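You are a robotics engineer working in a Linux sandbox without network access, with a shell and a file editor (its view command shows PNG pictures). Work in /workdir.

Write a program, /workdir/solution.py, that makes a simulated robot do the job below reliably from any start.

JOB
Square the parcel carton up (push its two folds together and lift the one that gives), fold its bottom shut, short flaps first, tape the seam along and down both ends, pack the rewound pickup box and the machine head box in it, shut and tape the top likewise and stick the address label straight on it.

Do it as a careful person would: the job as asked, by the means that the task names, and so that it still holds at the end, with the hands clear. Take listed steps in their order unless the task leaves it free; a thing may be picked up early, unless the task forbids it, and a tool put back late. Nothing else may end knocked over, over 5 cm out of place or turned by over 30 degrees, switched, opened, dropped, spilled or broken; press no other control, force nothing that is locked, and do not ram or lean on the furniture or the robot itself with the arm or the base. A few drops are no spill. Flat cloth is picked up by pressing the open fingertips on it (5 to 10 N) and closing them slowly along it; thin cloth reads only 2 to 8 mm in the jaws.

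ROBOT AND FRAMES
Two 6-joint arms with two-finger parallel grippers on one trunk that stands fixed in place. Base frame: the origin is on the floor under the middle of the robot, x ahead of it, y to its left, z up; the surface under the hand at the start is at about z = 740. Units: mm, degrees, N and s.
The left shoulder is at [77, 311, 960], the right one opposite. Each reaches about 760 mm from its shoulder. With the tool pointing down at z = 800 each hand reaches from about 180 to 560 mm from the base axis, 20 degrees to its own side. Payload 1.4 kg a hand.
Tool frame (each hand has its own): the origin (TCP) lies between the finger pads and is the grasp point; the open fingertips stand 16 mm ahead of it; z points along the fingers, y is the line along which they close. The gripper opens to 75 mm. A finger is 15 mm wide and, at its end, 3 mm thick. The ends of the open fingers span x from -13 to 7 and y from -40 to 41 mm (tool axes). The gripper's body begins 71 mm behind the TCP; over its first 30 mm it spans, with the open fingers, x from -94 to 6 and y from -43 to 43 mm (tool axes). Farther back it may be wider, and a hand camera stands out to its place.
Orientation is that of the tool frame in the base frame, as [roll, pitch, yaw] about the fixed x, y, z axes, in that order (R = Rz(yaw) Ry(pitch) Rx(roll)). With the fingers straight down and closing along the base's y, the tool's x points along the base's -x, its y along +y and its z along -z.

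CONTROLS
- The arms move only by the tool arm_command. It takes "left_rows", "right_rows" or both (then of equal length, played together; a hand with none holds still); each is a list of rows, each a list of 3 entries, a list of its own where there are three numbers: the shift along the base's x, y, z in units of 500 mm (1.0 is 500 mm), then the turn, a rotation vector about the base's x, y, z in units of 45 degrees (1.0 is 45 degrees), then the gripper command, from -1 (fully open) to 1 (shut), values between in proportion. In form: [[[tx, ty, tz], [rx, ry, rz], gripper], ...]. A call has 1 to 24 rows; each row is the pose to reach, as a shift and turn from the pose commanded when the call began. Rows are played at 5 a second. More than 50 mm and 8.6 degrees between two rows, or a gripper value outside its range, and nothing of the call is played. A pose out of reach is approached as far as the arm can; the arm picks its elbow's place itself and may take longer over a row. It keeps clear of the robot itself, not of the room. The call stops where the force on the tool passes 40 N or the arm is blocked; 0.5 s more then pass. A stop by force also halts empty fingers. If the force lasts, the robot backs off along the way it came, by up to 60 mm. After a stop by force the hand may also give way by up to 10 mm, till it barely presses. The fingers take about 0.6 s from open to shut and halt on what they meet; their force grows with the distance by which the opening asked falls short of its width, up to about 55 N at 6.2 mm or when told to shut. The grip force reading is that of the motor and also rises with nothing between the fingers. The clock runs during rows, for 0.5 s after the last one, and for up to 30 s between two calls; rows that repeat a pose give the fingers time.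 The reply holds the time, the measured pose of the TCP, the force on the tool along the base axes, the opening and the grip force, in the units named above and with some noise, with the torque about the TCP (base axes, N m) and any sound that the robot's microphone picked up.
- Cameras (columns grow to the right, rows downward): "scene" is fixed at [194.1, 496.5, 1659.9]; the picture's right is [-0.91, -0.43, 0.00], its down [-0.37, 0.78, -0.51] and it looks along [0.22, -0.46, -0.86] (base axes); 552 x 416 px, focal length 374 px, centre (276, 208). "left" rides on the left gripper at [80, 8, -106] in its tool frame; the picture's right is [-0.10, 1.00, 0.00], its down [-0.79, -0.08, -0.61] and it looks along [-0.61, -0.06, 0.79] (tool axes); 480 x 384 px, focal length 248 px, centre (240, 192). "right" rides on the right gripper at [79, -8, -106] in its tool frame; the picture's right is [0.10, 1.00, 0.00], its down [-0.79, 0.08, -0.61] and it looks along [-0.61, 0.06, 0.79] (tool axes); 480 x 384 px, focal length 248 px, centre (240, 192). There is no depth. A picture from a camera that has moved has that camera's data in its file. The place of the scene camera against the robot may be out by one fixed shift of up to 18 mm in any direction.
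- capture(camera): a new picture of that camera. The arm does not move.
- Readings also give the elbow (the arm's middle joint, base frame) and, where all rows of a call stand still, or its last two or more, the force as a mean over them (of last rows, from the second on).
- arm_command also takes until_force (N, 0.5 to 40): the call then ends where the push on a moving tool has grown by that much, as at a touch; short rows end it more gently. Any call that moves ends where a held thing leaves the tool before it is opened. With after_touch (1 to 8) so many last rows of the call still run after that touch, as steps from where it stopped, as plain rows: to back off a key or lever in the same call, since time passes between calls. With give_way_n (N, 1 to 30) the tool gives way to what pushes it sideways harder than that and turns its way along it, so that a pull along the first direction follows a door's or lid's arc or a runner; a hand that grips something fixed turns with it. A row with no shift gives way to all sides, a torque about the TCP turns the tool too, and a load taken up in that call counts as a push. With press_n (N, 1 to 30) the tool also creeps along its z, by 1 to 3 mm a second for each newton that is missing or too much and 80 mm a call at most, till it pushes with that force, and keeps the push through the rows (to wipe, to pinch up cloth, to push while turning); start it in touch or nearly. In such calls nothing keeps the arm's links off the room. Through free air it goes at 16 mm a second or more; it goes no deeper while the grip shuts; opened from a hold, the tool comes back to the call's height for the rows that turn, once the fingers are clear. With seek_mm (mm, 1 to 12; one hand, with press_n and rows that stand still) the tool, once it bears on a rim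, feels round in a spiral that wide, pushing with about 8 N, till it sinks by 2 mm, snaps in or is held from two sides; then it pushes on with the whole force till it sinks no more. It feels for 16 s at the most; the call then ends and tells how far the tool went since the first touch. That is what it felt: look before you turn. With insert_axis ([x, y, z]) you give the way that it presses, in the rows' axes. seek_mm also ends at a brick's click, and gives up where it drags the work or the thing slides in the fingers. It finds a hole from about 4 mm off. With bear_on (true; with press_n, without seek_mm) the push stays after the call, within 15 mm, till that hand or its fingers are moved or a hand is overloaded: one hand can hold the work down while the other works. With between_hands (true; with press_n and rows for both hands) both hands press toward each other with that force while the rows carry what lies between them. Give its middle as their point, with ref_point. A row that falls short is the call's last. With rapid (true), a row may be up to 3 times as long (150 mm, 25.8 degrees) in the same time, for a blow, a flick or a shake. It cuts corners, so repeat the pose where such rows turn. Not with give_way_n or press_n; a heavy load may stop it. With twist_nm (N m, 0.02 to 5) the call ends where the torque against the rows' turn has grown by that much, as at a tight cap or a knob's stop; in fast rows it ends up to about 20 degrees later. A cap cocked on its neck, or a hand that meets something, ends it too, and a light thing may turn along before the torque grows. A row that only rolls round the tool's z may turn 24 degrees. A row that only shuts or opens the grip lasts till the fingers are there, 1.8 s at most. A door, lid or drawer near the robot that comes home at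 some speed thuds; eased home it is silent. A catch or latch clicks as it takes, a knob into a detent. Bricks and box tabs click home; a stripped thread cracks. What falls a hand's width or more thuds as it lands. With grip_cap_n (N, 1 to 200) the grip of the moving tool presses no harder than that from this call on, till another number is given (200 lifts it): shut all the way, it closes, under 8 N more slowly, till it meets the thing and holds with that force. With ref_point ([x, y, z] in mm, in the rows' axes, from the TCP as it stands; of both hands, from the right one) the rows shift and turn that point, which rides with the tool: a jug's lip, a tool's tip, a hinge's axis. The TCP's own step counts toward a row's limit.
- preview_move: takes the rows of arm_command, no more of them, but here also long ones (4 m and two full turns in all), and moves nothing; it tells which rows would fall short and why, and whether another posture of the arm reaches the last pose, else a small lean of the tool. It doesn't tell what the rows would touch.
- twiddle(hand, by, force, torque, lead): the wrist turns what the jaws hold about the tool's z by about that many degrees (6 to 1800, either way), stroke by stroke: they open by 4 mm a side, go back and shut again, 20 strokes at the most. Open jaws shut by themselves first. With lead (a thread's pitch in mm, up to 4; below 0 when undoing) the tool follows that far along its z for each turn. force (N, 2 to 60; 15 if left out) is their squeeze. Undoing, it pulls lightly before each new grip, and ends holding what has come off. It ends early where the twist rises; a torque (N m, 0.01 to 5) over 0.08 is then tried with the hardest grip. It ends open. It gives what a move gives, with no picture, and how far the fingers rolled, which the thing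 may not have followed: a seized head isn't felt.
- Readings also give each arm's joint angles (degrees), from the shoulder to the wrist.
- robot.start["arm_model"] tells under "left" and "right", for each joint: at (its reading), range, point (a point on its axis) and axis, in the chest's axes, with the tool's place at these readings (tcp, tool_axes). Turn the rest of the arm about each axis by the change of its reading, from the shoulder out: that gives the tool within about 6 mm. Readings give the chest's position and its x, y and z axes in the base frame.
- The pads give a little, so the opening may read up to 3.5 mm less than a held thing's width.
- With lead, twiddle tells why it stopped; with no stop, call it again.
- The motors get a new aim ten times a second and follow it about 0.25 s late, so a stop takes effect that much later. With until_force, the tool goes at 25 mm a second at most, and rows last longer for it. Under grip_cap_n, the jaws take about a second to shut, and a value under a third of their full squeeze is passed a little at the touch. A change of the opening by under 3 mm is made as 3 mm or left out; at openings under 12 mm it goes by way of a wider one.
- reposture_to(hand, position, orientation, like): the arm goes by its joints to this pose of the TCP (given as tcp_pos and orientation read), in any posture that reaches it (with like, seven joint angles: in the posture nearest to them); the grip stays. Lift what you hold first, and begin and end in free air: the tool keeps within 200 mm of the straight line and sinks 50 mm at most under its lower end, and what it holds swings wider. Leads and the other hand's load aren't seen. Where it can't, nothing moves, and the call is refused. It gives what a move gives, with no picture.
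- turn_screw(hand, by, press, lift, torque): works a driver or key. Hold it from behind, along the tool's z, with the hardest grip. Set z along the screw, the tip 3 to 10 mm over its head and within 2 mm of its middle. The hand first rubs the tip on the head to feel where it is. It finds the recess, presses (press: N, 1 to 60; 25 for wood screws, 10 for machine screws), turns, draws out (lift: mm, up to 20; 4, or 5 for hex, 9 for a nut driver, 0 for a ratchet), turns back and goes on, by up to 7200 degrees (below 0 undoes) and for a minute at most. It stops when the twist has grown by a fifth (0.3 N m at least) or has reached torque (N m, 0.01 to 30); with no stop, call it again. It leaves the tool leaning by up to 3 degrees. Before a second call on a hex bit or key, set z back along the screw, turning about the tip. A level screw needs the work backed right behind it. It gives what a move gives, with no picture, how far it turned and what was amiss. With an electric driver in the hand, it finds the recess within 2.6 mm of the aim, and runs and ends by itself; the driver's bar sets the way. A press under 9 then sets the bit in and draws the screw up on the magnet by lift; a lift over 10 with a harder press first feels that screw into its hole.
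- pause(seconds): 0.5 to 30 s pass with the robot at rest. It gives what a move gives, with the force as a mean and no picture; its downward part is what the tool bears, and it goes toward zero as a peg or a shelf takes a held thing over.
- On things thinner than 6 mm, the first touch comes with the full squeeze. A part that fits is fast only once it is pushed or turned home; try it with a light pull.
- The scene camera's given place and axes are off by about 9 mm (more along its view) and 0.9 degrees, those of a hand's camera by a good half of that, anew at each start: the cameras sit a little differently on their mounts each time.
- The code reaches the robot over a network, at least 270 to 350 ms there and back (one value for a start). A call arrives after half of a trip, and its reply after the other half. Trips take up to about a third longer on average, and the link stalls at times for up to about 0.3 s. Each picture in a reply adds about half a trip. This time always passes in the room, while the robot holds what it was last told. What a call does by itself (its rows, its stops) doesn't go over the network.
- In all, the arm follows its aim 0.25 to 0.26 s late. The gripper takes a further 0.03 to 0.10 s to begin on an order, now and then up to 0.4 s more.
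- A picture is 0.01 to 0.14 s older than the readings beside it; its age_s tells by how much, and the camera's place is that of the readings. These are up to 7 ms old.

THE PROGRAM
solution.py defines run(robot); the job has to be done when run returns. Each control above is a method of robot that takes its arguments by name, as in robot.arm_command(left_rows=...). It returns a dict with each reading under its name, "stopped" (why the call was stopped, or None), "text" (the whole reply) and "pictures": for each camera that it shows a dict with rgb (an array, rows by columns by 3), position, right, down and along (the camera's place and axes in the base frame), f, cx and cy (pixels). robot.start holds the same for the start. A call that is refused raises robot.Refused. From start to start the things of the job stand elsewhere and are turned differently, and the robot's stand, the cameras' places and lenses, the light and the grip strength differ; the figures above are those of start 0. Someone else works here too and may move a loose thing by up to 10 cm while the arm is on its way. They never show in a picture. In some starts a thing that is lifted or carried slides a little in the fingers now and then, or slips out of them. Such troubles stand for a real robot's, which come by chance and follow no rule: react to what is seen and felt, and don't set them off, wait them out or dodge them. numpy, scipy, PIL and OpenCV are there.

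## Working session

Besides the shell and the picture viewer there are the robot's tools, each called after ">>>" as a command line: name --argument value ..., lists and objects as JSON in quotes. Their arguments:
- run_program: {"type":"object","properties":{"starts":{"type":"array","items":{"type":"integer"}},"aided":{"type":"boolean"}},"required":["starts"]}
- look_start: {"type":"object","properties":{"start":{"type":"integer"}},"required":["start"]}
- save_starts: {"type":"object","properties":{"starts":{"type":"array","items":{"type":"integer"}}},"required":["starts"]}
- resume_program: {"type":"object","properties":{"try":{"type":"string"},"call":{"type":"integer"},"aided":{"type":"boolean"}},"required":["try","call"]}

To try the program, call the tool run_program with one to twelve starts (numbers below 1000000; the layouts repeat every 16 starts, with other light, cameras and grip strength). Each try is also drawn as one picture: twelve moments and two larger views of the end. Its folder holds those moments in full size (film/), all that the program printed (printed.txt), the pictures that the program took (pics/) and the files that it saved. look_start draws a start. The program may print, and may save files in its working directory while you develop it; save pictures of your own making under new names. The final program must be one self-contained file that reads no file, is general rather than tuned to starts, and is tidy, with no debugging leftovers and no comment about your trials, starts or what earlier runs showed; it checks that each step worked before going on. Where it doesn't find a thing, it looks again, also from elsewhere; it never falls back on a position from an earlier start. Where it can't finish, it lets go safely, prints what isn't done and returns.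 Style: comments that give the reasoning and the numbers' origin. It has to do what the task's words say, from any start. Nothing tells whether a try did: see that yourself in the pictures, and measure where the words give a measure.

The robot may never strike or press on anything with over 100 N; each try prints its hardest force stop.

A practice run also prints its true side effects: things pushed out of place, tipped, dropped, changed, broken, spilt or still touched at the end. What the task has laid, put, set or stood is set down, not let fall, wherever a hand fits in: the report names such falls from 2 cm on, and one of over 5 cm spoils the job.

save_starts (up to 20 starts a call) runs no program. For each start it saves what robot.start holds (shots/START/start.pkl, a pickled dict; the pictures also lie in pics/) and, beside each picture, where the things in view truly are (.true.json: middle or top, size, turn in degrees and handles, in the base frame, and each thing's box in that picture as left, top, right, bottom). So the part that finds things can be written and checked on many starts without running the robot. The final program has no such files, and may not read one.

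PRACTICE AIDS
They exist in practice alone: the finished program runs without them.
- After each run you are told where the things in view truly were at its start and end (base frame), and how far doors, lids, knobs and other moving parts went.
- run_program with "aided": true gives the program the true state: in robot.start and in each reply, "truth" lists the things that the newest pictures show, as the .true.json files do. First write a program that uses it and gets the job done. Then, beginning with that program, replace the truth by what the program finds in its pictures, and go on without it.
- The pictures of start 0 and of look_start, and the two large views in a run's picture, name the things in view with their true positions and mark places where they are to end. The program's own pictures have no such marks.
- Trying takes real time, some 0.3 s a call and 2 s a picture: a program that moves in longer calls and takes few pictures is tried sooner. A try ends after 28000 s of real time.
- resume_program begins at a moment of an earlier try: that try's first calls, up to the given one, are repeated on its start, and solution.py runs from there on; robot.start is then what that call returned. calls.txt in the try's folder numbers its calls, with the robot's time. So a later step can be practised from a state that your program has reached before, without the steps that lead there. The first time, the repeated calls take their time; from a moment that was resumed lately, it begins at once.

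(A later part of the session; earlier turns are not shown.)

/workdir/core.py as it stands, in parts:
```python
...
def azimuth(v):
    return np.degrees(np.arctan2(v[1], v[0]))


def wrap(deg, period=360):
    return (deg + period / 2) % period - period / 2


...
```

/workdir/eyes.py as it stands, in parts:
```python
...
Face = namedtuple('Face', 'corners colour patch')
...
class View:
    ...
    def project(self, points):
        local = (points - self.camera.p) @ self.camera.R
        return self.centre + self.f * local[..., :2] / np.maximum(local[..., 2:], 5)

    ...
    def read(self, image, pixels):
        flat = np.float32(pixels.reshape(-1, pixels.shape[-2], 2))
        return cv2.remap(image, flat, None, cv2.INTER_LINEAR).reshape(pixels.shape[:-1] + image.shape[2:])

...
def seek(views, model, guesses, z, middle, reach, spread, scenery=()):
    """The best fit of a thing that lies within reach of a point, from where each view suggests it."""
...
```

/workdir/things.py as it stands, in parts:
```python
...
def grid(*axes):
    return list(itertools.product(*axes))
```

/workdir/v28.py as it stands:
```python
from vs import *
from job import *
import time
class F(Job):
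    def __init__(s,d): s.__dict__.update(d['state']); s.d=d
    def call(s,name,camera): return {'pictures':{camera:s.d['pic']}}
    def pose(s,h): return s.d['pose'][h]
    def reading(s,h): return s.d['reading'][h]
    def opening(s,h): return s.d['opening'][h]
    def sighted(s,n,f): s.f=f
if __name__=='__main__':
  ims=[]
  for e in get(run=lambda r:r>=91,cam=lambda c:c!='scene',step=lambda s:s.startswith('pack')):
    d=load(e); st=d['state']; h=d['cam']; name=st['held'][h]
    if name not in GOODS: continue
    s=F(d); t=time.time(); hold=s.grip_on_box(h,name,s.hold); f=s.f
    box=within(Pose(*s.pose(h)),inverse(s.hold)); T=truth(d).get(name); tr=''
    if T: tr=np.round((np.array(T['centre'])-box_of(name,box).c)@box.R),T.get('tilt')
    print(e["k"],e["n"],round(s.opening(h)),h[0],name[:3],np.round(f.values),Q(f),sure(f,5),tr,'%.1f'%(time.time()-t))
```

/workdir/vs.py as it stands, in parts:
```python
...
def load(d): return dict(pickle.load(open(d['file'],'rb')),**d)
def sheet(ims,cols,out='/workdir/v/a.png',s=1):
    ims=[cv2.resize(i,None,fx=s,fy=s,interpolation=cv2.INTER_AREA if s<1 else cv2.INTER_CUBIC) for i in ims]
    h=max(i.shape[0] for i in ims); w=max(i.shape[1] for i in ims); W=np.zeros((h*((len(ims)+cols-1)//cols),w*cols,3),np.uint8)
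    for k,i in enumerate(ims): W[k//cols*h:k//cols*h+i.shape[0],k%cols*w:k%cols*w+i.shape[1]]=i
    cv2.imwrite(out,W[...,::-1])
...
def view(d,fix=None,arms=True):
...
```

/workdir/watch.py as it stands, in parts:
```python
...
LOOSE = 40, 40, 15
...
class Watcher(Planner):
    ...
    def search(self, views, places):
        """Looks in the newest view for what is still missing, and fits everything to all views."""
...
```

```bash
cd /workdir; cat v40.py; cat aided.py; sed -n 92,112p eyes.py; sed -n 400,430p watch.py; ls runs/098_start0 runs/098_start0/rec | head -40
```

```text
"""crops round the parcel top: python v40.py cols run:n ..."""
import sys
from vs import *
from v28 import F
ims=[]
for a in sys.argv[2:]:
    k,n=a.split(':'); f=sorted(glob.glob(f'runs/*{k}/rec/{int(n):04d}.pkl'))[-1]; d=pickle.load(open(f,'rb')); s=F(d); v=s.view(d['cam'])
    im=d['pic']['rgb']
    if d['cam']=='scene':
        c=s.label.p if a.endswith(' ') else s.carton.top(20,0); u=np.int32(v.project(c)); im=im[max(u[1]-55,0):u[1]+55,max(u[0]-70,0):u[0]+70]; im=cv2.resize(im,(420,330),interpolation=cv2.INTER_CUBIC)
    else: im=cv2.resize(im,(420,330))
    im=im.copy(); cv2.putText(im,a+' '+d['tag'],(4,14),0,.5,(255,255,0),1); ims.append(im)
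sheet(ims,int(sys.argv[1]))
"""dev: the job with logs, checkpoints and recorded pictures; the truth, if given, is only compared"""
import os, pickle, glob, time, json, traceback, re
from job import *
from vs import true_places, true_carton
np.set_printoptions(precision=0, suppress=True, linewidth=220)
def I(v): return '['+' '.join(f'{x:.0f}' for x in v)+']'
class Stop(BaseException): pass
class Shadow(Job):
    said={}; n=0; clock=0; step='survey'; until=None; t0=0
    def __init__(s,robot):
        s.truth={t['name']:t for t in robot.start.get('truth') or []}; s.seen={}; super().__init__(robot)
    def call(s,name,**k):
        s.n+=1; r=super().call(name,**k); s.clock=r.get('time',s.clock)
        for t in r.get('truth') or []: s.truth[t['name']]=t; s.seen[t['name']]=s.n
        if name=='arm_command':
            x=[l for l in r['text'].split('\n') if not l.startswith(('left_','right_','chest','time','left joints','right joints','stops so far'))]
            if len(x)==1 and set(re.findall(r'\w+',x[0]))=={'heard','rip'}: s.rip=True
            elif x or r['stopped']: s.say(f'  #{s.n} !',' '.join(x)[:200] or r['stopped'])
        if name=='capture':
            cam=k['camera']; d=dict(pic=r['pictures'][cam],cam=cam,tag=s.__dict__.pop('tag','view'),step=s.step,n=s.n,pose={h:s.pose(h) for h in HANDS},reading={h:s.reading(h) for h in HANDS},opening={h:s.opening(h) for h in HANDS},truth=r.get('truth'),
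               state=copy.deepcopy({k:v for k,v in s.__dict__.items() if k not in('robot','reply','truth','seen','said')}))
            os.makedirs('rec',exist_ok=True); pickle.dump(d,open(f'rec/{s.n:04d}.pkl','wb'))
        return r
    def say(s,*a):
        with open('log.txt','a') as f: print(*a,file=f)
    def brief(s):
        T=s.truth; t=T.get('parcel carton',{})
        a=' '.join(f"{n[14]}{n.split()[3][0].upper()}={x['now']:.0f}" for n,x in sorted(T.items()) if n.startswith('parcel carton ') and 'now' in x and not n.endswith(('back wall','right wall')) and abs(x['now'])>2.5)
        i=T.get('parcel carton inside',{})
        a+=' RIP'*s.__dict__.pop('rip',False)
        return f"{a} in{I(i.get('top',[]))} y{i.get('yaw',0):.0f} t{t.get('tilt',0):.0f}"
    def note(s,tag,*more):
        word=tag.split()[0]; fresh=word in s.shots and s.truth
        for c in s.shots.get(word,()) if fresh else (): s.tag=tag; s.call('capture',camera=c)
        s.say(f"#{s.n} t{s.reply['time']:.0f} {tag}",*[I(m) if isinstance(m,np.ndarray) else m for m in more],*[f"{h[0]}:e{I(s.error(h)[0])}F{I(s.exerted(h))}o{s.opening(h):.0f}" for h in HANDS if s.want[h] is not s.said.get(h) and tag!='roll'],'| '+s.brief() if fresh else 'RIP'*s.__dict__.pop('rip',False)); s.said=dict(s.want)
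    shots={k:('scene',) for k in('flattened','latched','folded','shut','hanging','lifted','laid','over','peeled','released','pinned')}
    def planned(s,hand,path,option,score):
        if path.__name__!='parking' or score<8: s.say('   plan',hand,path.__name__,tuple(x if isinstance(x,str) else int(x) for x in option if not isinstance(x,Pose)),round(score))
        super().planned(hand,path,option,score)
    def sighted(s,name,f):
        T={n:t for n,t in s.truth.items() if s.seen.get(n,0)>s.n-4}; e=''
        try:
            if name in('laid','label'):
                L=s.truth['address label']; e='err'+I(V(*(f.values[:2]-L['centre'][:2]),wrap(f.values[2]-L['yaw'],90)))+f" z{L['foot_top_z']} askew {wrap(L['yaw']-s.truth['parcel carton']['yaw'],90):.0f}"
            elif name=='tape':
                g=s.truth['red tape gun']; c=np.array(g['centre'],float); d=np.array(g['handles'][0])-c; H=s.held_gun(); G=exp(np.degrees(cross(unit(H.R@V(-89,-17,0)),unit(d))))@H.R
                t=true_carton(s.truth,s.carton); e='true %.0f'%((c+G@V(142,-51.5,0)-H.p-V(*(t[:2]-s.carton.c[:2]),0))@H.R[:,2])
            else:
                t=true_carton(T,s.postures()[0][0]) if name=='carton' and s.fix is not None else true_places(T)[name]
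                e=f.values-t; e[2]=wrap(e[2],180); e='err'+I(e if name!='carton' or f.values[4:].any() and abs(f.values[4:]).max()>1 else e[:4])
        except Exception: pass
        if s.fix is not None or not sure(f,20): s.say(f"   see #{s.n} {name} {len(f.views)}v {I(f.values)} {e} o{f.outline:.2f} i{f.inside:.2f} s{f.seen:.2f}"+(f" e{f.error[:2].max():.0f}" if f.error[:2].max()>3 else ''))
    def begin(s,step):
        s.step=step[0].__name__+''.join(' '+a.split()[0] for a in step[1:] if isinstance(a,str))+str(s.taped+1)
        d=dict(s.__dict__); d.pop('robot'); d['reply']={k:v for k,v in s.reply.items() if k!='pictures'}; d['next']=(step[0].__name__,*step[1:])
        pickle.dump(d,open(f"ck_{s.step.replace(' ','_')}_{s.n}_t{s.clock:.2f}.pkl",'wb'))
        s.say(f"== {s.step} call {s.n} t{s.reply['time']:.0f} real {time.time()-s.t0:.0f} |",s.brief())
        if s.step==s.until or time.time()-s.t0>3300 or s.setbacks>4: s.say('CUT'); raise Stop
    def troubled(s,t):
        tb=[f'{x.name}:{x.lineno}' for x in traceback.extract_tb(t.__traceback__)[1:] if x.name not in('play','move','move_both')]
        s.say('  TROUBLE',str(t)[:110],'@',' '.join(tb))
def main(robot,cls=Shadow,**attrs):
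    resumed=robot.start.get('time',1)>=.01; b=cls.__new__(cls) if resumed else cls(robot); first=None
    if resumed:
        k=os.getcwd().split('_')[-1]; T=robot.start['time']; f=min(sorted(glob.glob(f"/workdir/runs/*_{k}/ck_*.pkl"),key=os.path.getmtime)[::-1],key=lambda f:round(abs(float(f.split('_t')[-1][:-4])-T),2))
        Job.__init__(b,robot); ck=pickle.load(open(f,'rb')); ck.setdefault('checked',ck['taped']); b.__dict__.update(ck); b.robot=robot; b.until=None; first=(getattr(b,b.next[0]),*b.next[1:]); b.say('resumed',f)
    b.__dict__.update(attrs); b.t0=time.time()
    try:
        if not resumed:
            b.survey(); b.choose_spot(); b.say('spot',I(b.spot),'edge',round(b.edge))
            try:
                P=true_places(b.truth); b.say('survey err',*[f"{n.split()[0]}{I(V(*(b.whereabouts(n).p[:2]-P[n][:2]),wrap(azimuth(b.whereabouts(n).R[:,0])-P[n][2],180)))}" for n in P if n not in('board','leaflet')])
            except Exception: pass
        b.work(first); b.say('DONE t',b.reply['time'],b.brief()); print('done')
    except Stop: pass
    except Exception as e:
        b.say('FAILED',traceback.format_exc()[-500:] if not isinstance(e,Trouble) else e); print('failed in',b.step)
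    b.say('bias',*[np.round(b.bias[h][:9],1).tolist() for h in HANDS])
    return b
def lying_box_faces(name, z, x, y, yaw):
    return box_faces(name, placed(x, y, z, yaw))


def label_faces(z, x, y, yaw):
    return prism(placed(x, y, z, yaw), oblong(-57, 57, -38, 38), 0, 0, 'white', 'label')


def held_label_faces(x, y, yaw):
    """The label with one half down on the parcel, and the other rising to the fingers."""
    rims = [V(x, y, ON_PARCEL) + V((along, -38, up), (along, 38, up)) @ Rz(yaw).T
            for along, up in [(57, 0), (10, 0), (-25, 5), (-55, 14)]]
    return [Face(np.vstack([a, b[::-1]]), 'white', 'label') for a, b in zip(rims, rims[1:])]


def feeder_faces(x, y, yaw):
    return (prism(placed(x, y, TABLE + 87, yaw), oblong(-33, 85, -60, 60), -75, -1, 'black', 'feeder')
            + label_faces(TABLE + 87, x, y, yaw))


def board_faces(x, y, yaw):

        view, usual = self.view(hand, [hand]), np.zeros(6)
        starts = sorted(grid((-8, 0, 8), (0,), range(-6, 19, 6), (0,), range(-24, 25, 8), (0,)),
                        key=lambda values: -view.judge(model(*values))[3])
        found = max((fit([copy.copy(view)], model, start, (6, 2, 6, 5, 8, 3), usual, reaches=(11, 11, 7, 5, 4, 3, 2, 2))
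                     for start in [usual, *starts[:2]]), key=merit)
        self.sighted('hold', found)
        return slid(*found.values) if sure(found, 6) else hold

    def see_laid_label(self, goal):
        """Where the label is that a hand has brought down for this goal."""
        turns = grid(azimuth(goal.R[:, 0]) + np.arange(-16, 17, 8))
        found = seek([self.view('scene')], held_label_faces, turns, ON_PARCEL, goal.p, 40, LOOSE, self.scenery('label'))
        self.sighted('laid', found)
        if found.seen > .4 and found.inside < .3:
            raise Trouble('the label has not come along')
        return placed(*found.values[:2], goal.p[2], found.values[2]) if sure(found, 5, .4) else goal

    def tape_aside(self, gun):
        """How far the tape, which runs from the roll to the roller as a band 50 mm wide, is seen beside
        where it would be on this gun. The left camera is set by the carton, so the result is too."""
        view, faces = self.view('left', ['left']), carton_faces(self.carton, self.flaps.values())
        view.align(faces)
        found = fit([view], lambda _: faces, [0], [1], reaches=(11, 7, 5, 4, 3, 2, 2))
        x, z = np.meshgrid(np.arange(-110., 0, 3), np.arange(-66., 67), indexing='ij')
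        points = gun.p + np.dstack([x, np.interp(x, (-110, -60, 0), (6, 8, -5)), z]) @ gun.R.T
        rows = (points[..., 2] > self.carton.top(0, 0, 6)[2]).all(1)
        profile = view.read(view.like('orange'), view.project(points))[rows].mean(0)
        score = np.convolve(profile, np.repeat((-1, 1, -1), (8, 50, 8)), 'same') / 50
        self.sighted('tape', found._replace(values=V(score.argmax() - 66, score.max() * 100)))
        return gun.R[:, 2] * (score.argmax() - 66) if score.max() > .3 and found.outline > .5 else None
runs/098_start0:
calls.txt
film
film.png
log.txt
pics
printed.txt
rec
solution.py

runs/098_start0/rec:
0005.pkl
0012.pkl
0016.pkl
0022.pkl
0026.pkl
0029.pkl
0030.pkl
0036.pkl
0042.pkl
0043.pkl
0044.pkl
0073.pkl
0078.pkl
0079.pkl
0083.pkl
0090.pkl
0095.pkl
0101.pkl
0106.pkl
0111.pkl
0117.pkl
0123.pkl
0129.pkl
0133.pkl
```

```bash
cd /workdir; cat watch.py | sed -n 1,260p
```

```text
from plan import *


# ---------------------------------------------------------------- finding the things

# How a thing is looked for: its model, the turns that are tried, and the height of its plainest outline.
Looks = namedtuple('Looks', 'model turns z')
LOOKS = {'carton': Looks(flat_faces, range(-150, -29, 6), TABLE + 7),
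         'leaflet': Looks(leaflet_faces, range(-16, 17, 4), TABLE + 130),
         'feeder': Looks(feeder_faces, range(0, 360, 10), TABLE + 87),
         **{name: Looks(functools.partial(lying_box_faces, name, ON_BOARD + size[2]), range(0, 180, 10), ON_BOARD + size[2])
            for name, size in GOODS.items()},
         'board': Looks(board_faces, (), ON_BOARD),
         'gun': Looks(gun_faces, range(0, 360, 10), TABLE + 50),
         'label': Looks(functools.partial(label_faces, ON_PARCEL), range(0, 180, 10), ON_PARCEL)}
AT_START = [name for name in LOOKS if name != 'label']
LOOSE = 40, 40, 15

# Likely sizes of an arm's lasting errors: its six joints, its place, and its camera's shift and turn on the mount.
BIASES = V(.5, .5, .5, 2.2, 2.2, 2.2, 6, 6, 2, 3, 3, 5, .3, .3, .3)
PLAY = np.diag(V(2, 2, 2, .6, .6, .6) ** 2)  # what those leave unexplained in one picture
SCENE_DOUBT = np.diag(V(10, 10, 10, .6, .6, .6) ** 2)


def sure(found, mm=12, seen=.3):
    return (found.inside > .5 and found.outline > .4 and found.inside + found.outline > 1.15 and found.seen > seen
            and found.error[:2].max() < mm and found.error[2] < 6)


def middle_of(name, pose):
    return pose.p - pose.R[:, 0] * 150 * (name == 'gun')


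def camera_errors(hand, p, R, camera):
    """How the place and the turn of a hand's camera change with each of the arm's biases."""
    J = jacobian(hand, ik(hand, p, R)[0])
    joints = np.vstack([np.radians(J[:3] * 1000 + np.cross(J[3:].T, camera - p).T), J[3:]])
    return np.c_[joints, np.eye(6, 3), block_diag(R, R)]


def table_edge(views):
    """Where the green begins, going out from the robot."""
    xs, steps = np.arange(120., 500, 2), 0
    for view in views:
        pixels = view.project(np.dstack([*np.meshgrid(xs, np.arange(-600., 300, 8)), np.full((113, len(xs)), TABLE)]))
        green, seen = (view.read(image, pixels) for image in (view.like('table'), view.open))
        steps += ((green[:, 8:] - green[:, :-8]) * seen[:, 8:] * seen[:, :-8]).sum(0)
    return xs[np.argmax(np.convolve(steps, np.ones(5), 'same'))] + 6


def clutter(views, known, edge, around):
    """Boxes round whatever else lies on the table near a point: what no view shows as green."""
    xs, ys = np.arange(edge + 20, 760, 5), np.arange(around[1] - 420, around[1] + 60, 5)
    points = np.dstack([*np.meshgrid(xs, ys), np.full((len(ys), len(xs)), TABLE + 10)])
    green = other = 0
    for view in views:
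        for box in grown(known, 12):
            view.hide(corners_of(box))
        seen, like = (view.read(image, view.project(points)) for image in (view.open, view.like('table')))
        green, other = green + seen * like, other + seen * (1 - like)
    odd = cv2.morphologyEx(np.uint8((other > .5) & (green < .3)), cv2.MORPH_OPEN, np.ones((5, 5)))
    tiles = [points[i:i + 24, j:j + 24][odd[i:i + 24, j:j + 24] > 0] for i in range(0, len(ys), 24) for j in range(0, len(xs), 24)]
    return [Box((tile.min(0) + tile.max(0)) / 2, np.eye(3), np.ptp(tile, axis=0) + (10, 10, 60)) for tile in tiles if len(tile) > 8]


class Watcher(Planner):
    def __init__(self, robot):
        super().__init__(robot)
        self.green, self.fix = {}, None  # each camera's shade of the table; the scene camera's error
        self.landmarks = {}  # name: faces, of the things that haven't been touched since they were seen
        self.knowledge = {hand: np.diag(BIASES ** -2) for hand in HANDS}  # inverse covariance of the biases
        self.goods, self.carton, self.flaps = {}, None, dict.fromkeys(SIDES, 0)
        self.packed, self.taped, self.label_on, self.lost = [], 0, None, set()
        self.creased, self.upright = set(), ON_FLAPS  # short flaps that were felt to fold; how the carton stands if it does

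    def view(self, camera, hands=HANDS):
        """A new picture, without what these hands hide."""
        picture = self.call('capture', camera=camera)['pictures'][camera]
        if camera != 'scene':
            A = camera_errors(camera, *self.reading(camera), picture['position'])
            view = View(picture, A @ self.bias[camera], A @ np.linalg.solve(self.knowledge[camera], A.T) + PLAY, self.green.get(camera))
            view.hand, view.errors = camera, A
        elif self.fix is None:
            view = View(picture, np.zeros(6), SCENE_DOUBT)
        else:
            view = View(picture, self.fix, SCENE_DOUBT / 900, self.green[camera])
        self.green[camera] = view.green
        for box in BODY * (camera == 'scene'):
            view.hide(corners_of(box))
        for hand in hands:
            p, R = self.pose(hand)
            hide_arm(view, hand, p, R, self.opening(hand), hand == camera)
            if self.carries[hand] and hand != camera:
                view.hide(p + self.carries[hand][0] @ R.T, 20)
        return view

    def learn(self, views):
        """The readings are off mostly by a fixed angle in each joint. Every fitted picture of a hand's
        camera tells more about these, as a measurement does in a Kalman filter."""
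        for view in views:
            if view.hand and (view.fix - view.usual) @ view.trust @ (view.fix - view.usual) < 40:
                after, A, hand = np.linalg.inv(view.doubt), view.errors, view.hand
                told = after - view.trust
                blur = A.T @ np.linalg.inv(np.eye(6) + told @ PLAY)
                self.knowledge[hand] = self.knowledge[hand] + blur @ told @ A
                surprise = after @ view.fix - view.trust @ view.usual - told @ A @ self.bias[hand]
                self.bias[hand] = self.bias[hand] + np.linalg.solve(self.knowledge[hand], blur @ surprise)

    def glance(self, hand, target, distance=350, bearing=0, dip=80):
        """A picture that looks down by about this dip, with the target over the shut fingers."""
        side = 1 if hand == 'left' else -1
        place, axes = V(80, 8 * side, -106), frame(V(-.61, -.06 * side, .79), V(-.1 * side, 1, 0)) @ exp(X * 16)
        ahead = azimuth(target - BASE[hand])

        def viewing(az, slope, far, roll):
            along = heading(ahead + az) * cos(slope) - Z * sin(slope)
            R = frame(along, heading(ahead + az - 90)) @ Rz(roll) @ axes.T
            return [Way(target - along * far - R @ place, R, 0)]

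        options = grid({bearing, bearing * .75, bearing * .5}, range(80, 29, -10), (distance, distance - 40), range(0, 360, 15))
        option = self.plan(hand, viewing, options, self.room() + self.arm(OTHER[hand]),
                           cost=lambda az, slope, far, roll: abs(az - bearing) / 8 + abs(dip - slope) / 4 + (distance - far) / 20)
        self.go(hand, viewing(*option)[0])
        self.grip(hand, 0)  # the picture is older than the readings, so the arm must have come to rest
        return self.view(hand)

    def scenery(self, name=None):
        """What is known to be in the pictures besides this thing."""
        faces = [face for other, faces in self.landmarks.items() if other != name for face in faces]
        if name == 'carton' and self.packed and self.taped < 2:
            faces += prism(Pose(self.carton.at(0, 0, -HALF[2]), self.carton.R), oblong(-80, 80, -62, 62), 0, 44, '', 'goods')
        if name == 'label' or name in self.goods and self.in_carton(self.goods[name].p):
            faces += carton_faces(self.carton, self.flaps.values())
        return faces

    def in_carton(self, point):
        return bool(self.carton) and (abs((point - self.carton.c) @ self.carton.R)[:2] < HALF[:2]).all()

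    def resting(self, name, x, y):
        """The height of a box's top at this place: on the board, in the carton or on the table."""
        point = V(x, y, TABLE + 6)
        on_board = box_distance(point, self.things['board'][0]) < 0
        return (ON_BOARD if on_board else TABLE + 2 * CARD * self.in_carton(point)) + GOODS[name][2]

    def survey(self):
        """Finds the things in the scene camera's picture, and then from close by. The hands' cameras
        are where they are read to within 5 mm, so all pictures together also set the scene camera right."""
        for hand in HANDS:
            self.park(hand, *[V(x, y, TABLE + 20) for x in (300, 450, 600) for y in range(-550, 400, 100)])
        views, places = [self.view('scene')], {}
        self.search(views, places)
        wanted = [('left', 'carton'), ('left', 'feeder'), ('right', 'carton'), ('right', 'gun')]
        for turn in range(11):
            missing = [('right' if name in ('carton', 'gun', 'leaflet') else 'left', name) for name in AT_START if name not in places]
            if turn >= len(wanted) and not missing:
                break
            hand, name = wanted[turn] if turn < len(wanted) else missing[turn % len(missing)]
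            target = self.expected(name, places)[0]
            if name == 'feeder':
                target = np.mean([self.expected(other, places)[0] for other in ('feeder', 'feeder', *GOODS)], 0)
            self.make_room(hand, target)
            views.append(self.glance(hand, target + Z * 20, 380, (0, 35, -35)[turn // 4 % 3]))
            self.search(views, places)
        else:
            raise Trouble('not found: ' + ', '.join(name for _, name in missing))
        self.fix = views[0].fix
        self.learn(views)
        known = [box for name, boxes in self.things.items() for box in boxes]
        self.things['clutter'] = clutter(views, known, self.edge, self.gun.p)
        del self.landmarks['carton']

    def make_room(self, hand, point):
        """Parks the other hand if it is near."""
        if np.linalg.norm((self.want[OTHER[hand]].p - point)[:2]) < 380:
            self.park(OTHER[hand], point)

    def expected(self, name, places):
        """Where a thing is or is likely to be, and how far from there to look. The carton lies
        before the robot with the leaflet behind it, the gun to its right and the board to its left."""
        if name in places:
            return middle_of(name, placed(*places[name][:2], TABLE, places[name][2])), 40
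        if name == 'carton' or 'carton' not in places:
            return V(470, -150, TABLE), 330
        flat = V(*places['carton'][:2], TABLE)
        if name in ('leaflet', 'gun'):
            return flat + (X * 270 if name == 'leaflet' else -Y * 310), 300
        if name == 'feeder' or 'feeder' not in places:
            return flat + V(40, 400, 0), 300
        return V(*places['feeder'][:2], TABLE) - heading(places['feeder'][2]) * (67 if name == 'board' else 150), 120

    def search(self, views, places):
        """Looks in the newest view for what is still missing, and fits everything to all views."""
        view = views[-1]
        if len(views) > 1 and places:
            view.align(self.scenery())
            fit([view], lambda _: [], [0], [1], scenery=self.scenery())
        for name in AT_START:
            model, turns, z = LOOKS[name]
            if name == 'board':
                if name not in places and 'feeder' in places:
                    places[name] = V(*self.expected(name, places)[0][:2], places['feeder'][2])
            elif name not in places or name in (*GOODS, 'gun'):
                middle, reach = self.expected(name, {other: place for other, place in places.items() if other != name})
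                found = seek([view], model, grid(turns), z, middle, reach, LOOSE, self.scenery(name))
                self.sighted(name, found)
                if sure(found, 20):
                    places[name], self.landmarks[name] = found.values, model(*found.values)
                    view.correct(found.views[0].fix)
        if not places:
            return

        def everything(edge, *values):
            return table_faces(edge) + [face for k, name in enumerate(places) for face in LOOKS[name].model(*values[3 * k:3 * k + 3])]

        start = [table_edge(views), *np.concatenate(list(places.values()))]
        self.edge, *values = fit(views, everything, start, [40, *LOOSE * len(places)], reaches=(6, 4, 3, 2, 2), trust=2).values
        self.landmarks['table'] = table_faces(self.edge)
        for name, place in zip(places, np.reshape(values, (-1, 3))):
            places[name] = place
            self.put(name, *place)

    def sighted(self, name, found):
        pass

    def put(self, name, x, y, yaw):
        """Takes note of where a thing has been seen."""
        model, _, top = LOOKS[name]
        if name in GOODS:
            top = top if self.fix is None else self.resting(name, x, y)
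            model, self.goods[name] = functools.partial(lying_box_faces, name, top), placed(x, y, top, yaw)
            self.things[name] = [box_of(name, self.goods[name])]
        elif name == 'carton':
            self.lay_flat(x, y, yaw, 2)
        elif name == 'gun':
            self.gun = placed(x, y, TABLE + 29, yaw)
            self.things[name] = gun_boxes(self.gun)
        elif name == 'feeder':
            self.label = placed(x, y, top, yaw)
            self.things[name] = [Box(self.label.p + self.label.R @ V(26, 0, -38), self.label.R, (118, 120, 75))]
            self.things['overhang'] = [Box(self.label.p - self.label.R[:, 0] * 46, self.label.R, (34, 86, 14))]
        elif name == 'label':
            self.label_on = placed(x, y, top, yaw)
        elif name == 'board':
            self.things[name] = [Box(V(x, y, TABLE + 6), Rz(yaw), (320, 200, 12))]
        else:
            self.things[name] = [Box(V(x, y, top), frame(Rz(yaw) @ V(152, 0, 262), heading(yaw - 90)), (422, 40, 305))]
        self.landmarks[name] = model(x, y, yaw)

    def lay_flat(self, x, y, yaw, angle):
        self.flat, self.angle = Pose(V(x, y, TABLE) - heading(yaw) * HALF[1] * cos(angle), Rz(yaw)), angle
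        self.carton, self.things['carton'] = None, tube(self.flat, angle)

    # ------------------------------------------------------------ following the things

    def fit_carton(self, views, reach, carton, flaps):
        """Looks for the carton round where it is thought to be. Its values are its place and turn,
        the angle between its walls and those of its flaps."""
        def model(x, y, az, angle, *flaps):
            return carton_faces(posed(carton, x, y, az, angle), flaps)
```

```bash
cd /workdir; export OMP_NUM_THREADS=1; cat > v42.py <<'E'
import sys
from vs import *
from v28 import F
ims=[]
for k in sys.argv[2:]:
  for f in sorted(glob.glob(f'runs/098_start{k}/rec/*.pkl')):
    d=pickle.load(open(f,'rb'))
    if d['tag'] not in('lay','free'): continue
    s=F(d); v=s.view('scene'); im=d['pic']['rgb']; u=np.int32(v.project(s.goal.p)); im=im[max(u[1]-45,0):u[1]+45,max(u[0]-50,0):u[0]+50]; im=cv2.resize(im,(250,225),interpolation=cv2.INTER_CUBIC).copy()
    cv2.putText(im,f"{k}:{d['n']}",(4,14),0,.5,(255,255,0),1); ims.append(im)
sheet(ims,int(sys.argv[1]))
E
python v42.py 6 0 16 3 28
```

```text
(no output)
```

View /workdir/v/a.png

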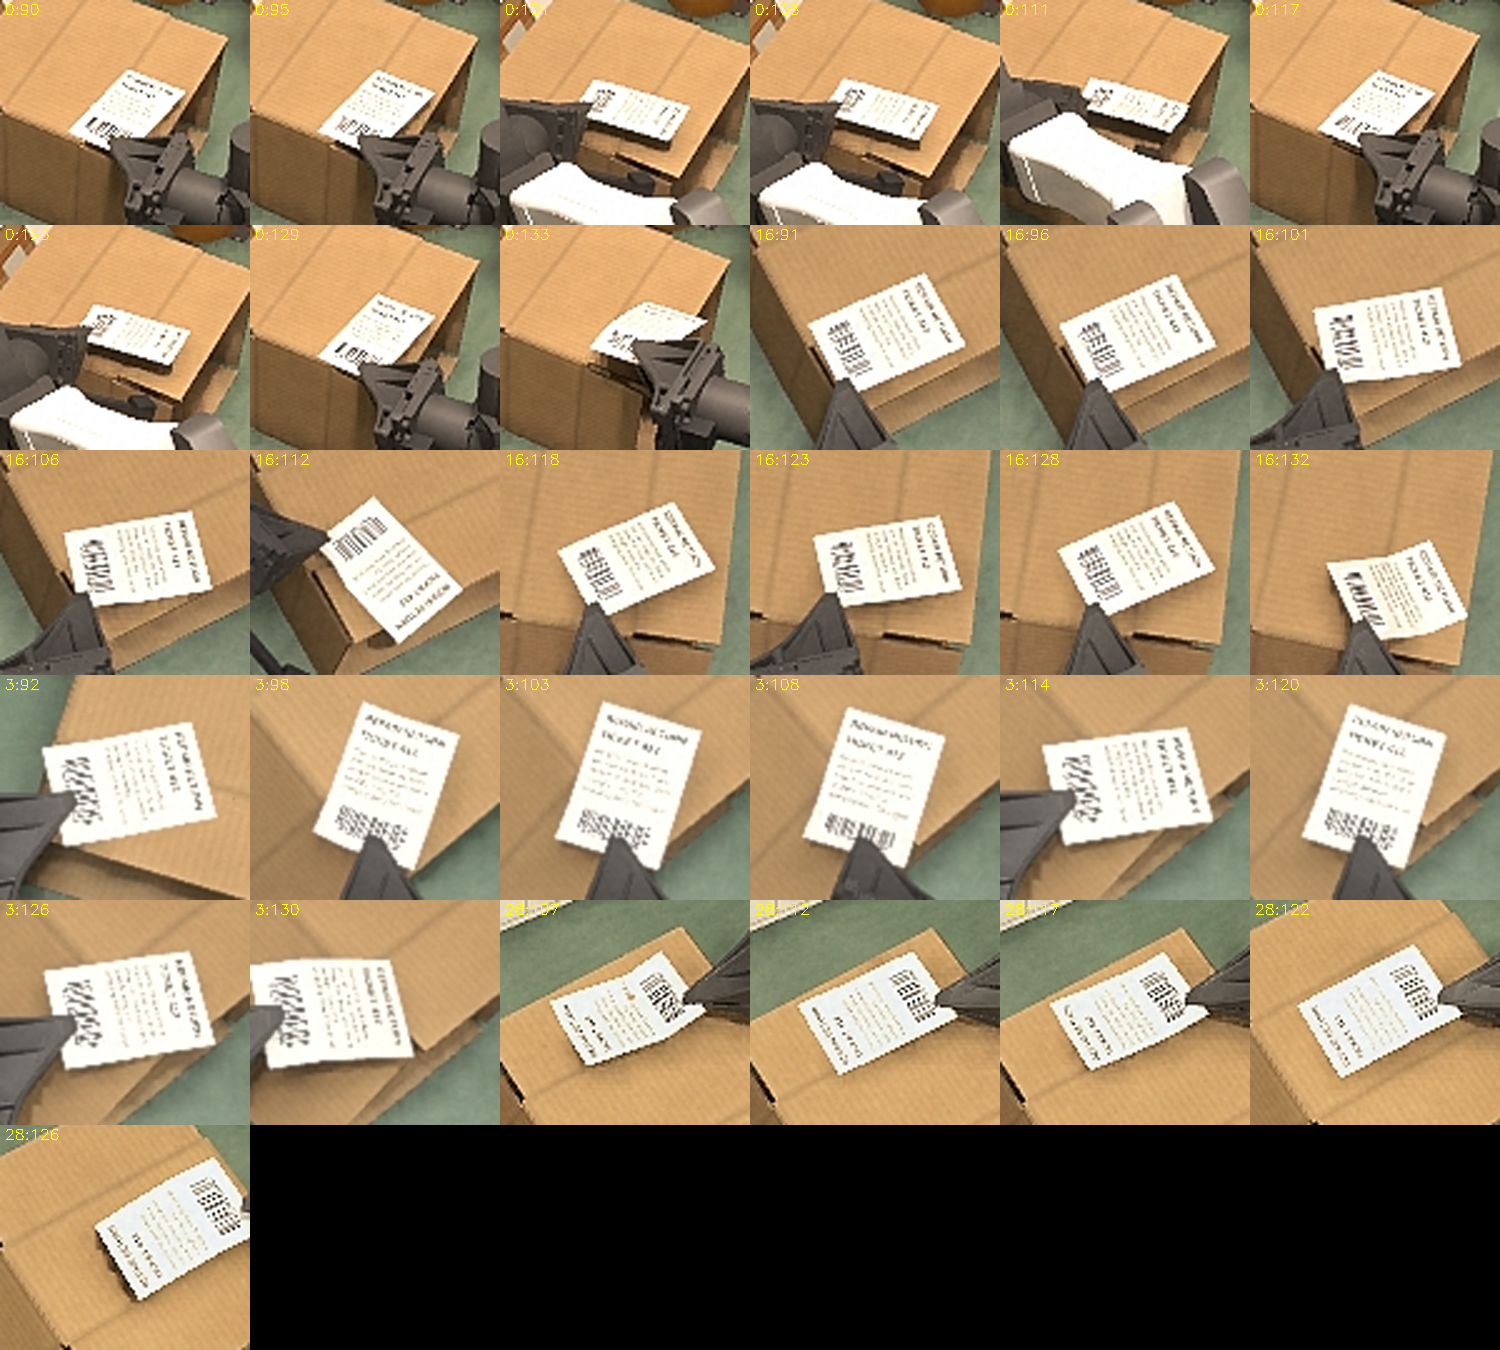

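```bash
cd /workdir; export OMP_NUM_THREADS=1; cat > v43.py <<'E'
import sys,re
from vs import *
from v28 import F
from watch import *
import eyes
def mk(top,prof):
    def m(x,y,yaw):
        rims=[V(x,y,top)+V((a,-38,u),(a,38,u))@Rz(yaw).T for a,u in prof]
        return [Face(np.vstack([a,b[::-1]]),'white','label') for a,b in zip(rims,rims[1:])]
    return m
P={'old':[(57,0),(10,0),(-25,5),(-55,14)],'low':[(57,0),(10,0),(-25,3),(-57,8)],'flat':[(57,0),(-57,0)]}
for k in sys.argv[1:]:
  log=open(f'runs/098_start{k}/log.txt').read()
  for f in sorted(glob.glob(f'runs/098_start{k}/rec/*.pkl')):
    d=pickle.load(open(f,'rb'))
    if d['tag']!='lay': continue
    s=F(d); goal=s.goal; L={t['name']:t for t in d['truth']}['address label']; line=re.search(rf"RES n{d['n']} (.*) e\[",log).group(1)
    out=''
    for name,prof in P.items():
        v=s.view('scene'); turns=grid(azimuth(goal.R[:,0])+np.arange(-16,17,8))
        f_=seek([v],mk(goal.p[2],prof),turns,goal.p[2],goal.p,40,LOOSE,[])
        out+=f" | {name} {wrap(f_.values[2]-L['yaw'],90):5.1f} d{np.round(f_.values[:2]-L['centre'][:2])} o{f_.outline:.2f} i{f_.inside:.2f}"
    print(k,line,out)
E
(python v43.py 0 16 3 > /tmp/a.txt &  python v43.py 1 26 28 21 > /tmp/b.txt; wait); cat /tmp/a.txt /tmp/b.txt
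```

```text
0 tilt80 NEW yaw-7.7 d[-2 3] z[-2 11]  | old   1.5 d[-5. -6.] o0.88 i0.98 | low   1.6 d[-5. -6.] o0.88 i0.99 | flat  -0.6 d[-3. -2.] o0.88 i0.99
0 tilt80 MID yaw-7.7 d[-3 3] z[-2 14]  | old   5.1 d[-4. -5.] o0.88 i0.98 | low   0.9 d[-3. -3.] o0.75 i1.00 | flat  -0.3 d[-2. -3.] o0.88 i0.99
0 tilt70 NEW yaw-7.7 d[-2 -0] z[-2 20]  | old   3.6 d[-5.  1.] o0.75 i0.97 | low  -0.7 d[-3.  0.] o0.88 i0.98 | flat  -1.7 d[-3. -1.] o0.88 i0.99
0 tilt70 MID yaw-7.7 d[-4 1] z[-2 19]  | old   3.6 d[-1.  1.] o0.75 i0.99 | low   0.8 d[-2.  1.] o0.88 i0.99 | flat  -0.3 d[-2. -0.] o0.88 i0.99
0 tilt58 NEW yaw-8.7 d[-3 1] z[-3 29]  | old   1.9 d[-6.  2.] o0.62 i0.94 | low   1.2 d[-5.  2.] o0.75 i0.97 | flat  -2.1 d[-4.  0.] o0.62 i0.98
0 tilt80 OLD yaw-7.7 d[-3 3] z[-2 17]  | old   2.1 d[-3. -4.] o0.75 i0.99 | low   1.3 d[-2. -3.] o0.88 i1.00 | flat  -1.4 d[-2. -6.] o0.88 i0.98
0 tilt70 OLD yaw-7.7 d[-2 -0] z[-3 21]  | old   7.1 d[-2.  1.] o0.75 i0.98 | low   2.3 d[-2.  0.] o0.88 i0.99 | flat  -1.6 d[-3. -1.] o0.88 i0.99
0 tilt80 NEW yaw-7.7 d[-2 4] z[-2 10]  | old   3.3 d[-6. -5.] o0.88 i0.99 | low   1.6 d[-5. -5.] o0.88 i0.99 | flat   0.4 d[-3. -3.] o0.88 i0.99
16 tilt80 NEW yaw-2.5 d[9 3] z[-2 10]  | old   1.4 d[-2.  1.] o0.84 i0.99 | low   0.9 d[-2.  1.] o0.94 i0.99 | flat  -0.1 d[-1.  1.] o0.88 i0.99
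16 tilt80 MID yaw-2.5 d[10 2] z[-2 11]  | old   1.6 d[-2.  2.] o0.84 i0.99 | low   1.2 d[-2.  2.] o0.89 i0.99 | flat   0.0 d[-1.  2.] o0.88 i0.99
16 tilt70 NEW yaw-2.5 d[8 3] z[-2 14]  | old   2.2 d[-3.  1.] o0.79 i0.98 | low   2.1 d[-3.  2.] o0.89 i0.98 | flat   1.2 d[-2.  1.] o0.94 i0.98
16 tilt70 MID yaw-2.5 d[9 3] z[-2 14]  | old   3.1 d[-2.  1.] o0.79 i0.98 | low   2.6 d[-2.  1.] o0.89 i0.98 | flat   1.5 d[-1.  1.] o0.94 i0.98
16 tilt58 NEW yaw-1.5 d[5 4] z[-2 17]  | old   1.2 d[-2.  2.] o0.89 i0.98 | low   0.7 d[-3.  2.] o0.95 i0.98 | flat   0.4 d[-2.  2.] o0.94 i0.98
16 tilt80 OLD yaw-1.5 d[9 3] z[-8 15]  | old   3.0 d[-3.  2.] o0.68 i0.96 | low   2.3 d[-2.  2.] o0.78 i0.96 | flat   0.9 d[-2.  1.] o0.76 i0.97
16 tilt70 OLD yaw-1.5 d[8 3] z[-8 17]  | old   4.3 d[-3.  3.] o0.63 i0.94 | low   3.5 d[-3.  2.] o0.63 i0.94 | flat   2.4 d[-2.  2.] o0.71 i0.94
16 tilt80 NEW yaw-2.5 d[10 3] z[-9 11]  | old   2.8 d[-3.  3.] o0.68 i0.97 | low   2.2 d[-2.  3.] o0.79 i0.98 | flat   1.2 d[-1.  2.] o0.82 i0.97
3 tilt80 MID yaw-0.3 d[2 7] z[-2 8]  | old   0.6 d[-3. -0.] o0.95 i1.00 | low   0.0 d[-2. -0.] o1.00 i1.00 | flat  -0.7 d[-2.  0.] o1.00 i1.00
3 tilt70 NEW yaw-2.3 d[6 -5] z[2 19]  | old  -0.1 d[-2.  0.] o0.95 i1.00 | low  -0.4 d[-1.  0.] o0.95 i0.99 | flat  -0.9 d[-1.  0.] o0.95 i0.99
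3 tilt70 MID yaw-1.3 d[4 1] z[-1 13]  | old   0.6 d[ 0. -1.] o0.95 i1.00 | low   0.4 d[ 0. -1.] o1.00 i1.00 | flat  -0.7 d[ 1. -1.] o1.00 i1.00
3 tilt58 NEW yaw-0.3 d[5 3] z[-11 10]  | old  -0.3 d[-5.  1.] o0.95 i1.00 | low  -0.4 d[-5.  1.] o0.95 i0.99 | flat  -0.6 d[-5.  1.] o0.95 i0.99
3 tilt80 OLD yaw-0.3 d[3 8] z[-14 11]  | old  -1.4 d[-4.  3.] o0.95 i0.99 | low  -2.8 d[-4.  3.] o0.95 i0.99 | flat  -4.3 d[-3.  2.] o0.90 i0.99
3 tilt70 OLD yaw-1.3 d[5 3] z[-3 11]  | old   0.4 d[-3.  1.] o0.95 i1.00 | low  -0.3 d[-3.  1.] o1.00 i1.00 | flat  -0.3 d[-3.  1.] o0.95 i0.99
3 tilt80 NEW yaw-0.3 d[4 8] z[-12 9]  | old  -1.1 d[-4.  2.] o1.00 i1.00 | low  -2.1 d[-3.  2.] o0.95 i0.99 | flat  -3.2 d[-3.  2.] o0.95 i0.99
1 tilt70 NEW yaw-1.2 d[17 1] z[-2 19]  | old   0.7 d[1. 4.] o0.58 i0.91 | low  -0.1 d[2. 3.] o0.63 i0.91 | flat  -0.1 d[2. 3.] o0.56 i0.91
1 tilt70 MID yaw-0.2 d[12 2] z[-2 20]  | old   4.0 d[-1.  4.] o0.60 i0.92 | low   0.2 d[2. 4.] o0.53 i0.90 | flat   0.1 d[2. 4.] o0.50 i0.90
1 tilt58 NEW yaw0.8 d[18 2] z[-1 31]  | old   2.0 d[3. 3.] o0.47 i0.87 | low   0.9 d[4. 3.] o0.53 i0.86 | flat   1.0 d[4. 3.] o0.50 i0.85
1 tilt80 OLD yaw-2.2 d[12 -3] z[-2 15]  | old  -0.2 d[-2.  5.] o0.95 i0.99 | low  -0.6 d[-2.  5.] o0.95 i0.99 | flat  -1.2 d[-1.  4.] o0.94 i0.98
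1 tilt70 OLD yaw-1.2 d[11 1] z[-2 22]  | old   3.7 d[-1.  3.] o0.60 i0.93 | low   1.2 d[1. 3.] o0.58 i0.92 | flat   0.4 d[2. 2.] o0.58 i0.91
1 tilt80 NEW yaw-2.2 d[12 -1] z[-2 9]  | old   0.4 d[-2.  4.] o0.90 i0.99 | low   0.1 d[-2.  4.] o1.00 i0.99 | flat  -0.3 d[-2.  3.] o0.94 i0.99
26 tilt70 NEW yaw3.0 d[13 10] z[-2 14]  | old   1.0 d[6. 3.] o0.95 i0.98 | low   0.2 d[6. 2.] o0.95 i0.98 | flat  -0.5 d[7. 2.] o0.96 i0.99
26 tilt70 MID yaw6.0 d[15 23] z[12 50]  | old   4.1 d[ 16. -10.] o0.36 i0.86 | low   2.4 d[ 16. -11.] o0.43 i0.86 | flat  -2.0 d[ 16. -15.] o0.48 i0.86
26 tilt58 NEW yaw2.0 d[12 12] z[-12 19]  | old  -1.0 d[6. 4.] o0.55 i0.90 | low  -1.3 d[6. 3.] o0.50 i0.91 | flat  -1.2 d[6. 3.] o0.57 i0.92
26 tilt80 OLD yaw3.0 d[-8 6] z[-30 18]  | old -12.5 d[11. 12.] o0.15 i0.65 | low -13.3 d[12. 11.] o0.15 i0.64 | flat -15.0 d[12.  9.] o0.19 i0.65
26 tilt70 OLD yaw5.0 d[11 20] z[12 46]  | old  -1.0 d[10. -2.] o0.52 i0.82 | low  -1.2 d[ 18. -14.] o0.50 i0.82 | flat  -2.0 d[ 18. -14.] o0.48 i0.83
26 tilt80 NEW yaw44.0 d[-11 10] z[-8 63]  | old -24.6 d[23. 25.] o0.28 i0.34 | low -24.6 d[23. 25.] o0.33 i0.34 | flat -25.7 d[24. 23.] o0.37 i0.34
28 tilt58 NEW yaw-9.1 d[1 -15] z[-8 25]  | old   6.5 d[-11.  -4.] o0.58 i0.91 | low  -0.6 d[-8. -1.] o0.58 i0.90 | flat   1.7 d[-8. -4.] o0.65 i0.91
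28 tilt80 OLD yaw-5.1 d[-1 -13] z[-8 14]  | old   0.3 d[-11.   1.] o0.95 i0.99 | low   0.9 d[-11.   1.] o1.00 i0.99 | flat   2.0 d[-10.   1.] o0.94 i0.99
28 tilt70 OLD yaw-6.1 d[-1 -13] z[-8 19]  | old   3.7 d[-10.  -1.] o0.63 i0.94 | low   0.5 d[-9. -1.] o0.61 i0.95 | flat  -0.3 d[-9. -3.] o0.65 i0.95
28 tilt80 NEW yaw-5.1 d[-3 -14] z[-16 14]  | old   2.5 d[-11.   3.] o0.89 i0.99 | low   2.8 d[-11.   3.] o0.89 i0.99 | flat   3.8 d[-11.   3.] o0.88 i0.99
21 tilt58 NEW yaw2.3 d[-0 4] z[-2 20]  | old   5.5 d[ 74. -34.] o0.38 i0.89 | low -18.4 d[ 67. -41.] o0.25 i0.88 | flat -18.4 d[ 65. -40.] o0.12 i0.86
21 tilt80 OLD yaw3.3 d[-10 -7] z[47 94]  | old  -6.0 d[65. 75.] o0.42 i0.99 | low  -2.5 d[66. 76.] o0.50 i1.00 | flat   0.8 d[68. 77.] o0.54 i1.00
21 tilt70 OLD yaw8.3 d[17 11] z[54 112]  | old  -1.0 d[35. 68.] o0.42 i0.98 | low  -1.2 d[34. 72.] o0.45 i0.96 | flat  -2.1 d[63. 87.] o0.46 i0.96
21 tilt80 NEW yaw1.3 d[-21 -8] z[33 84]  | old  -5.9 d[58. 61.] o0.46 i0.99 | low  -1.9 d[59. 63.] o0.55 i0.99 | flat   2.4 d[60. 65.] o0.54 i0.99
```

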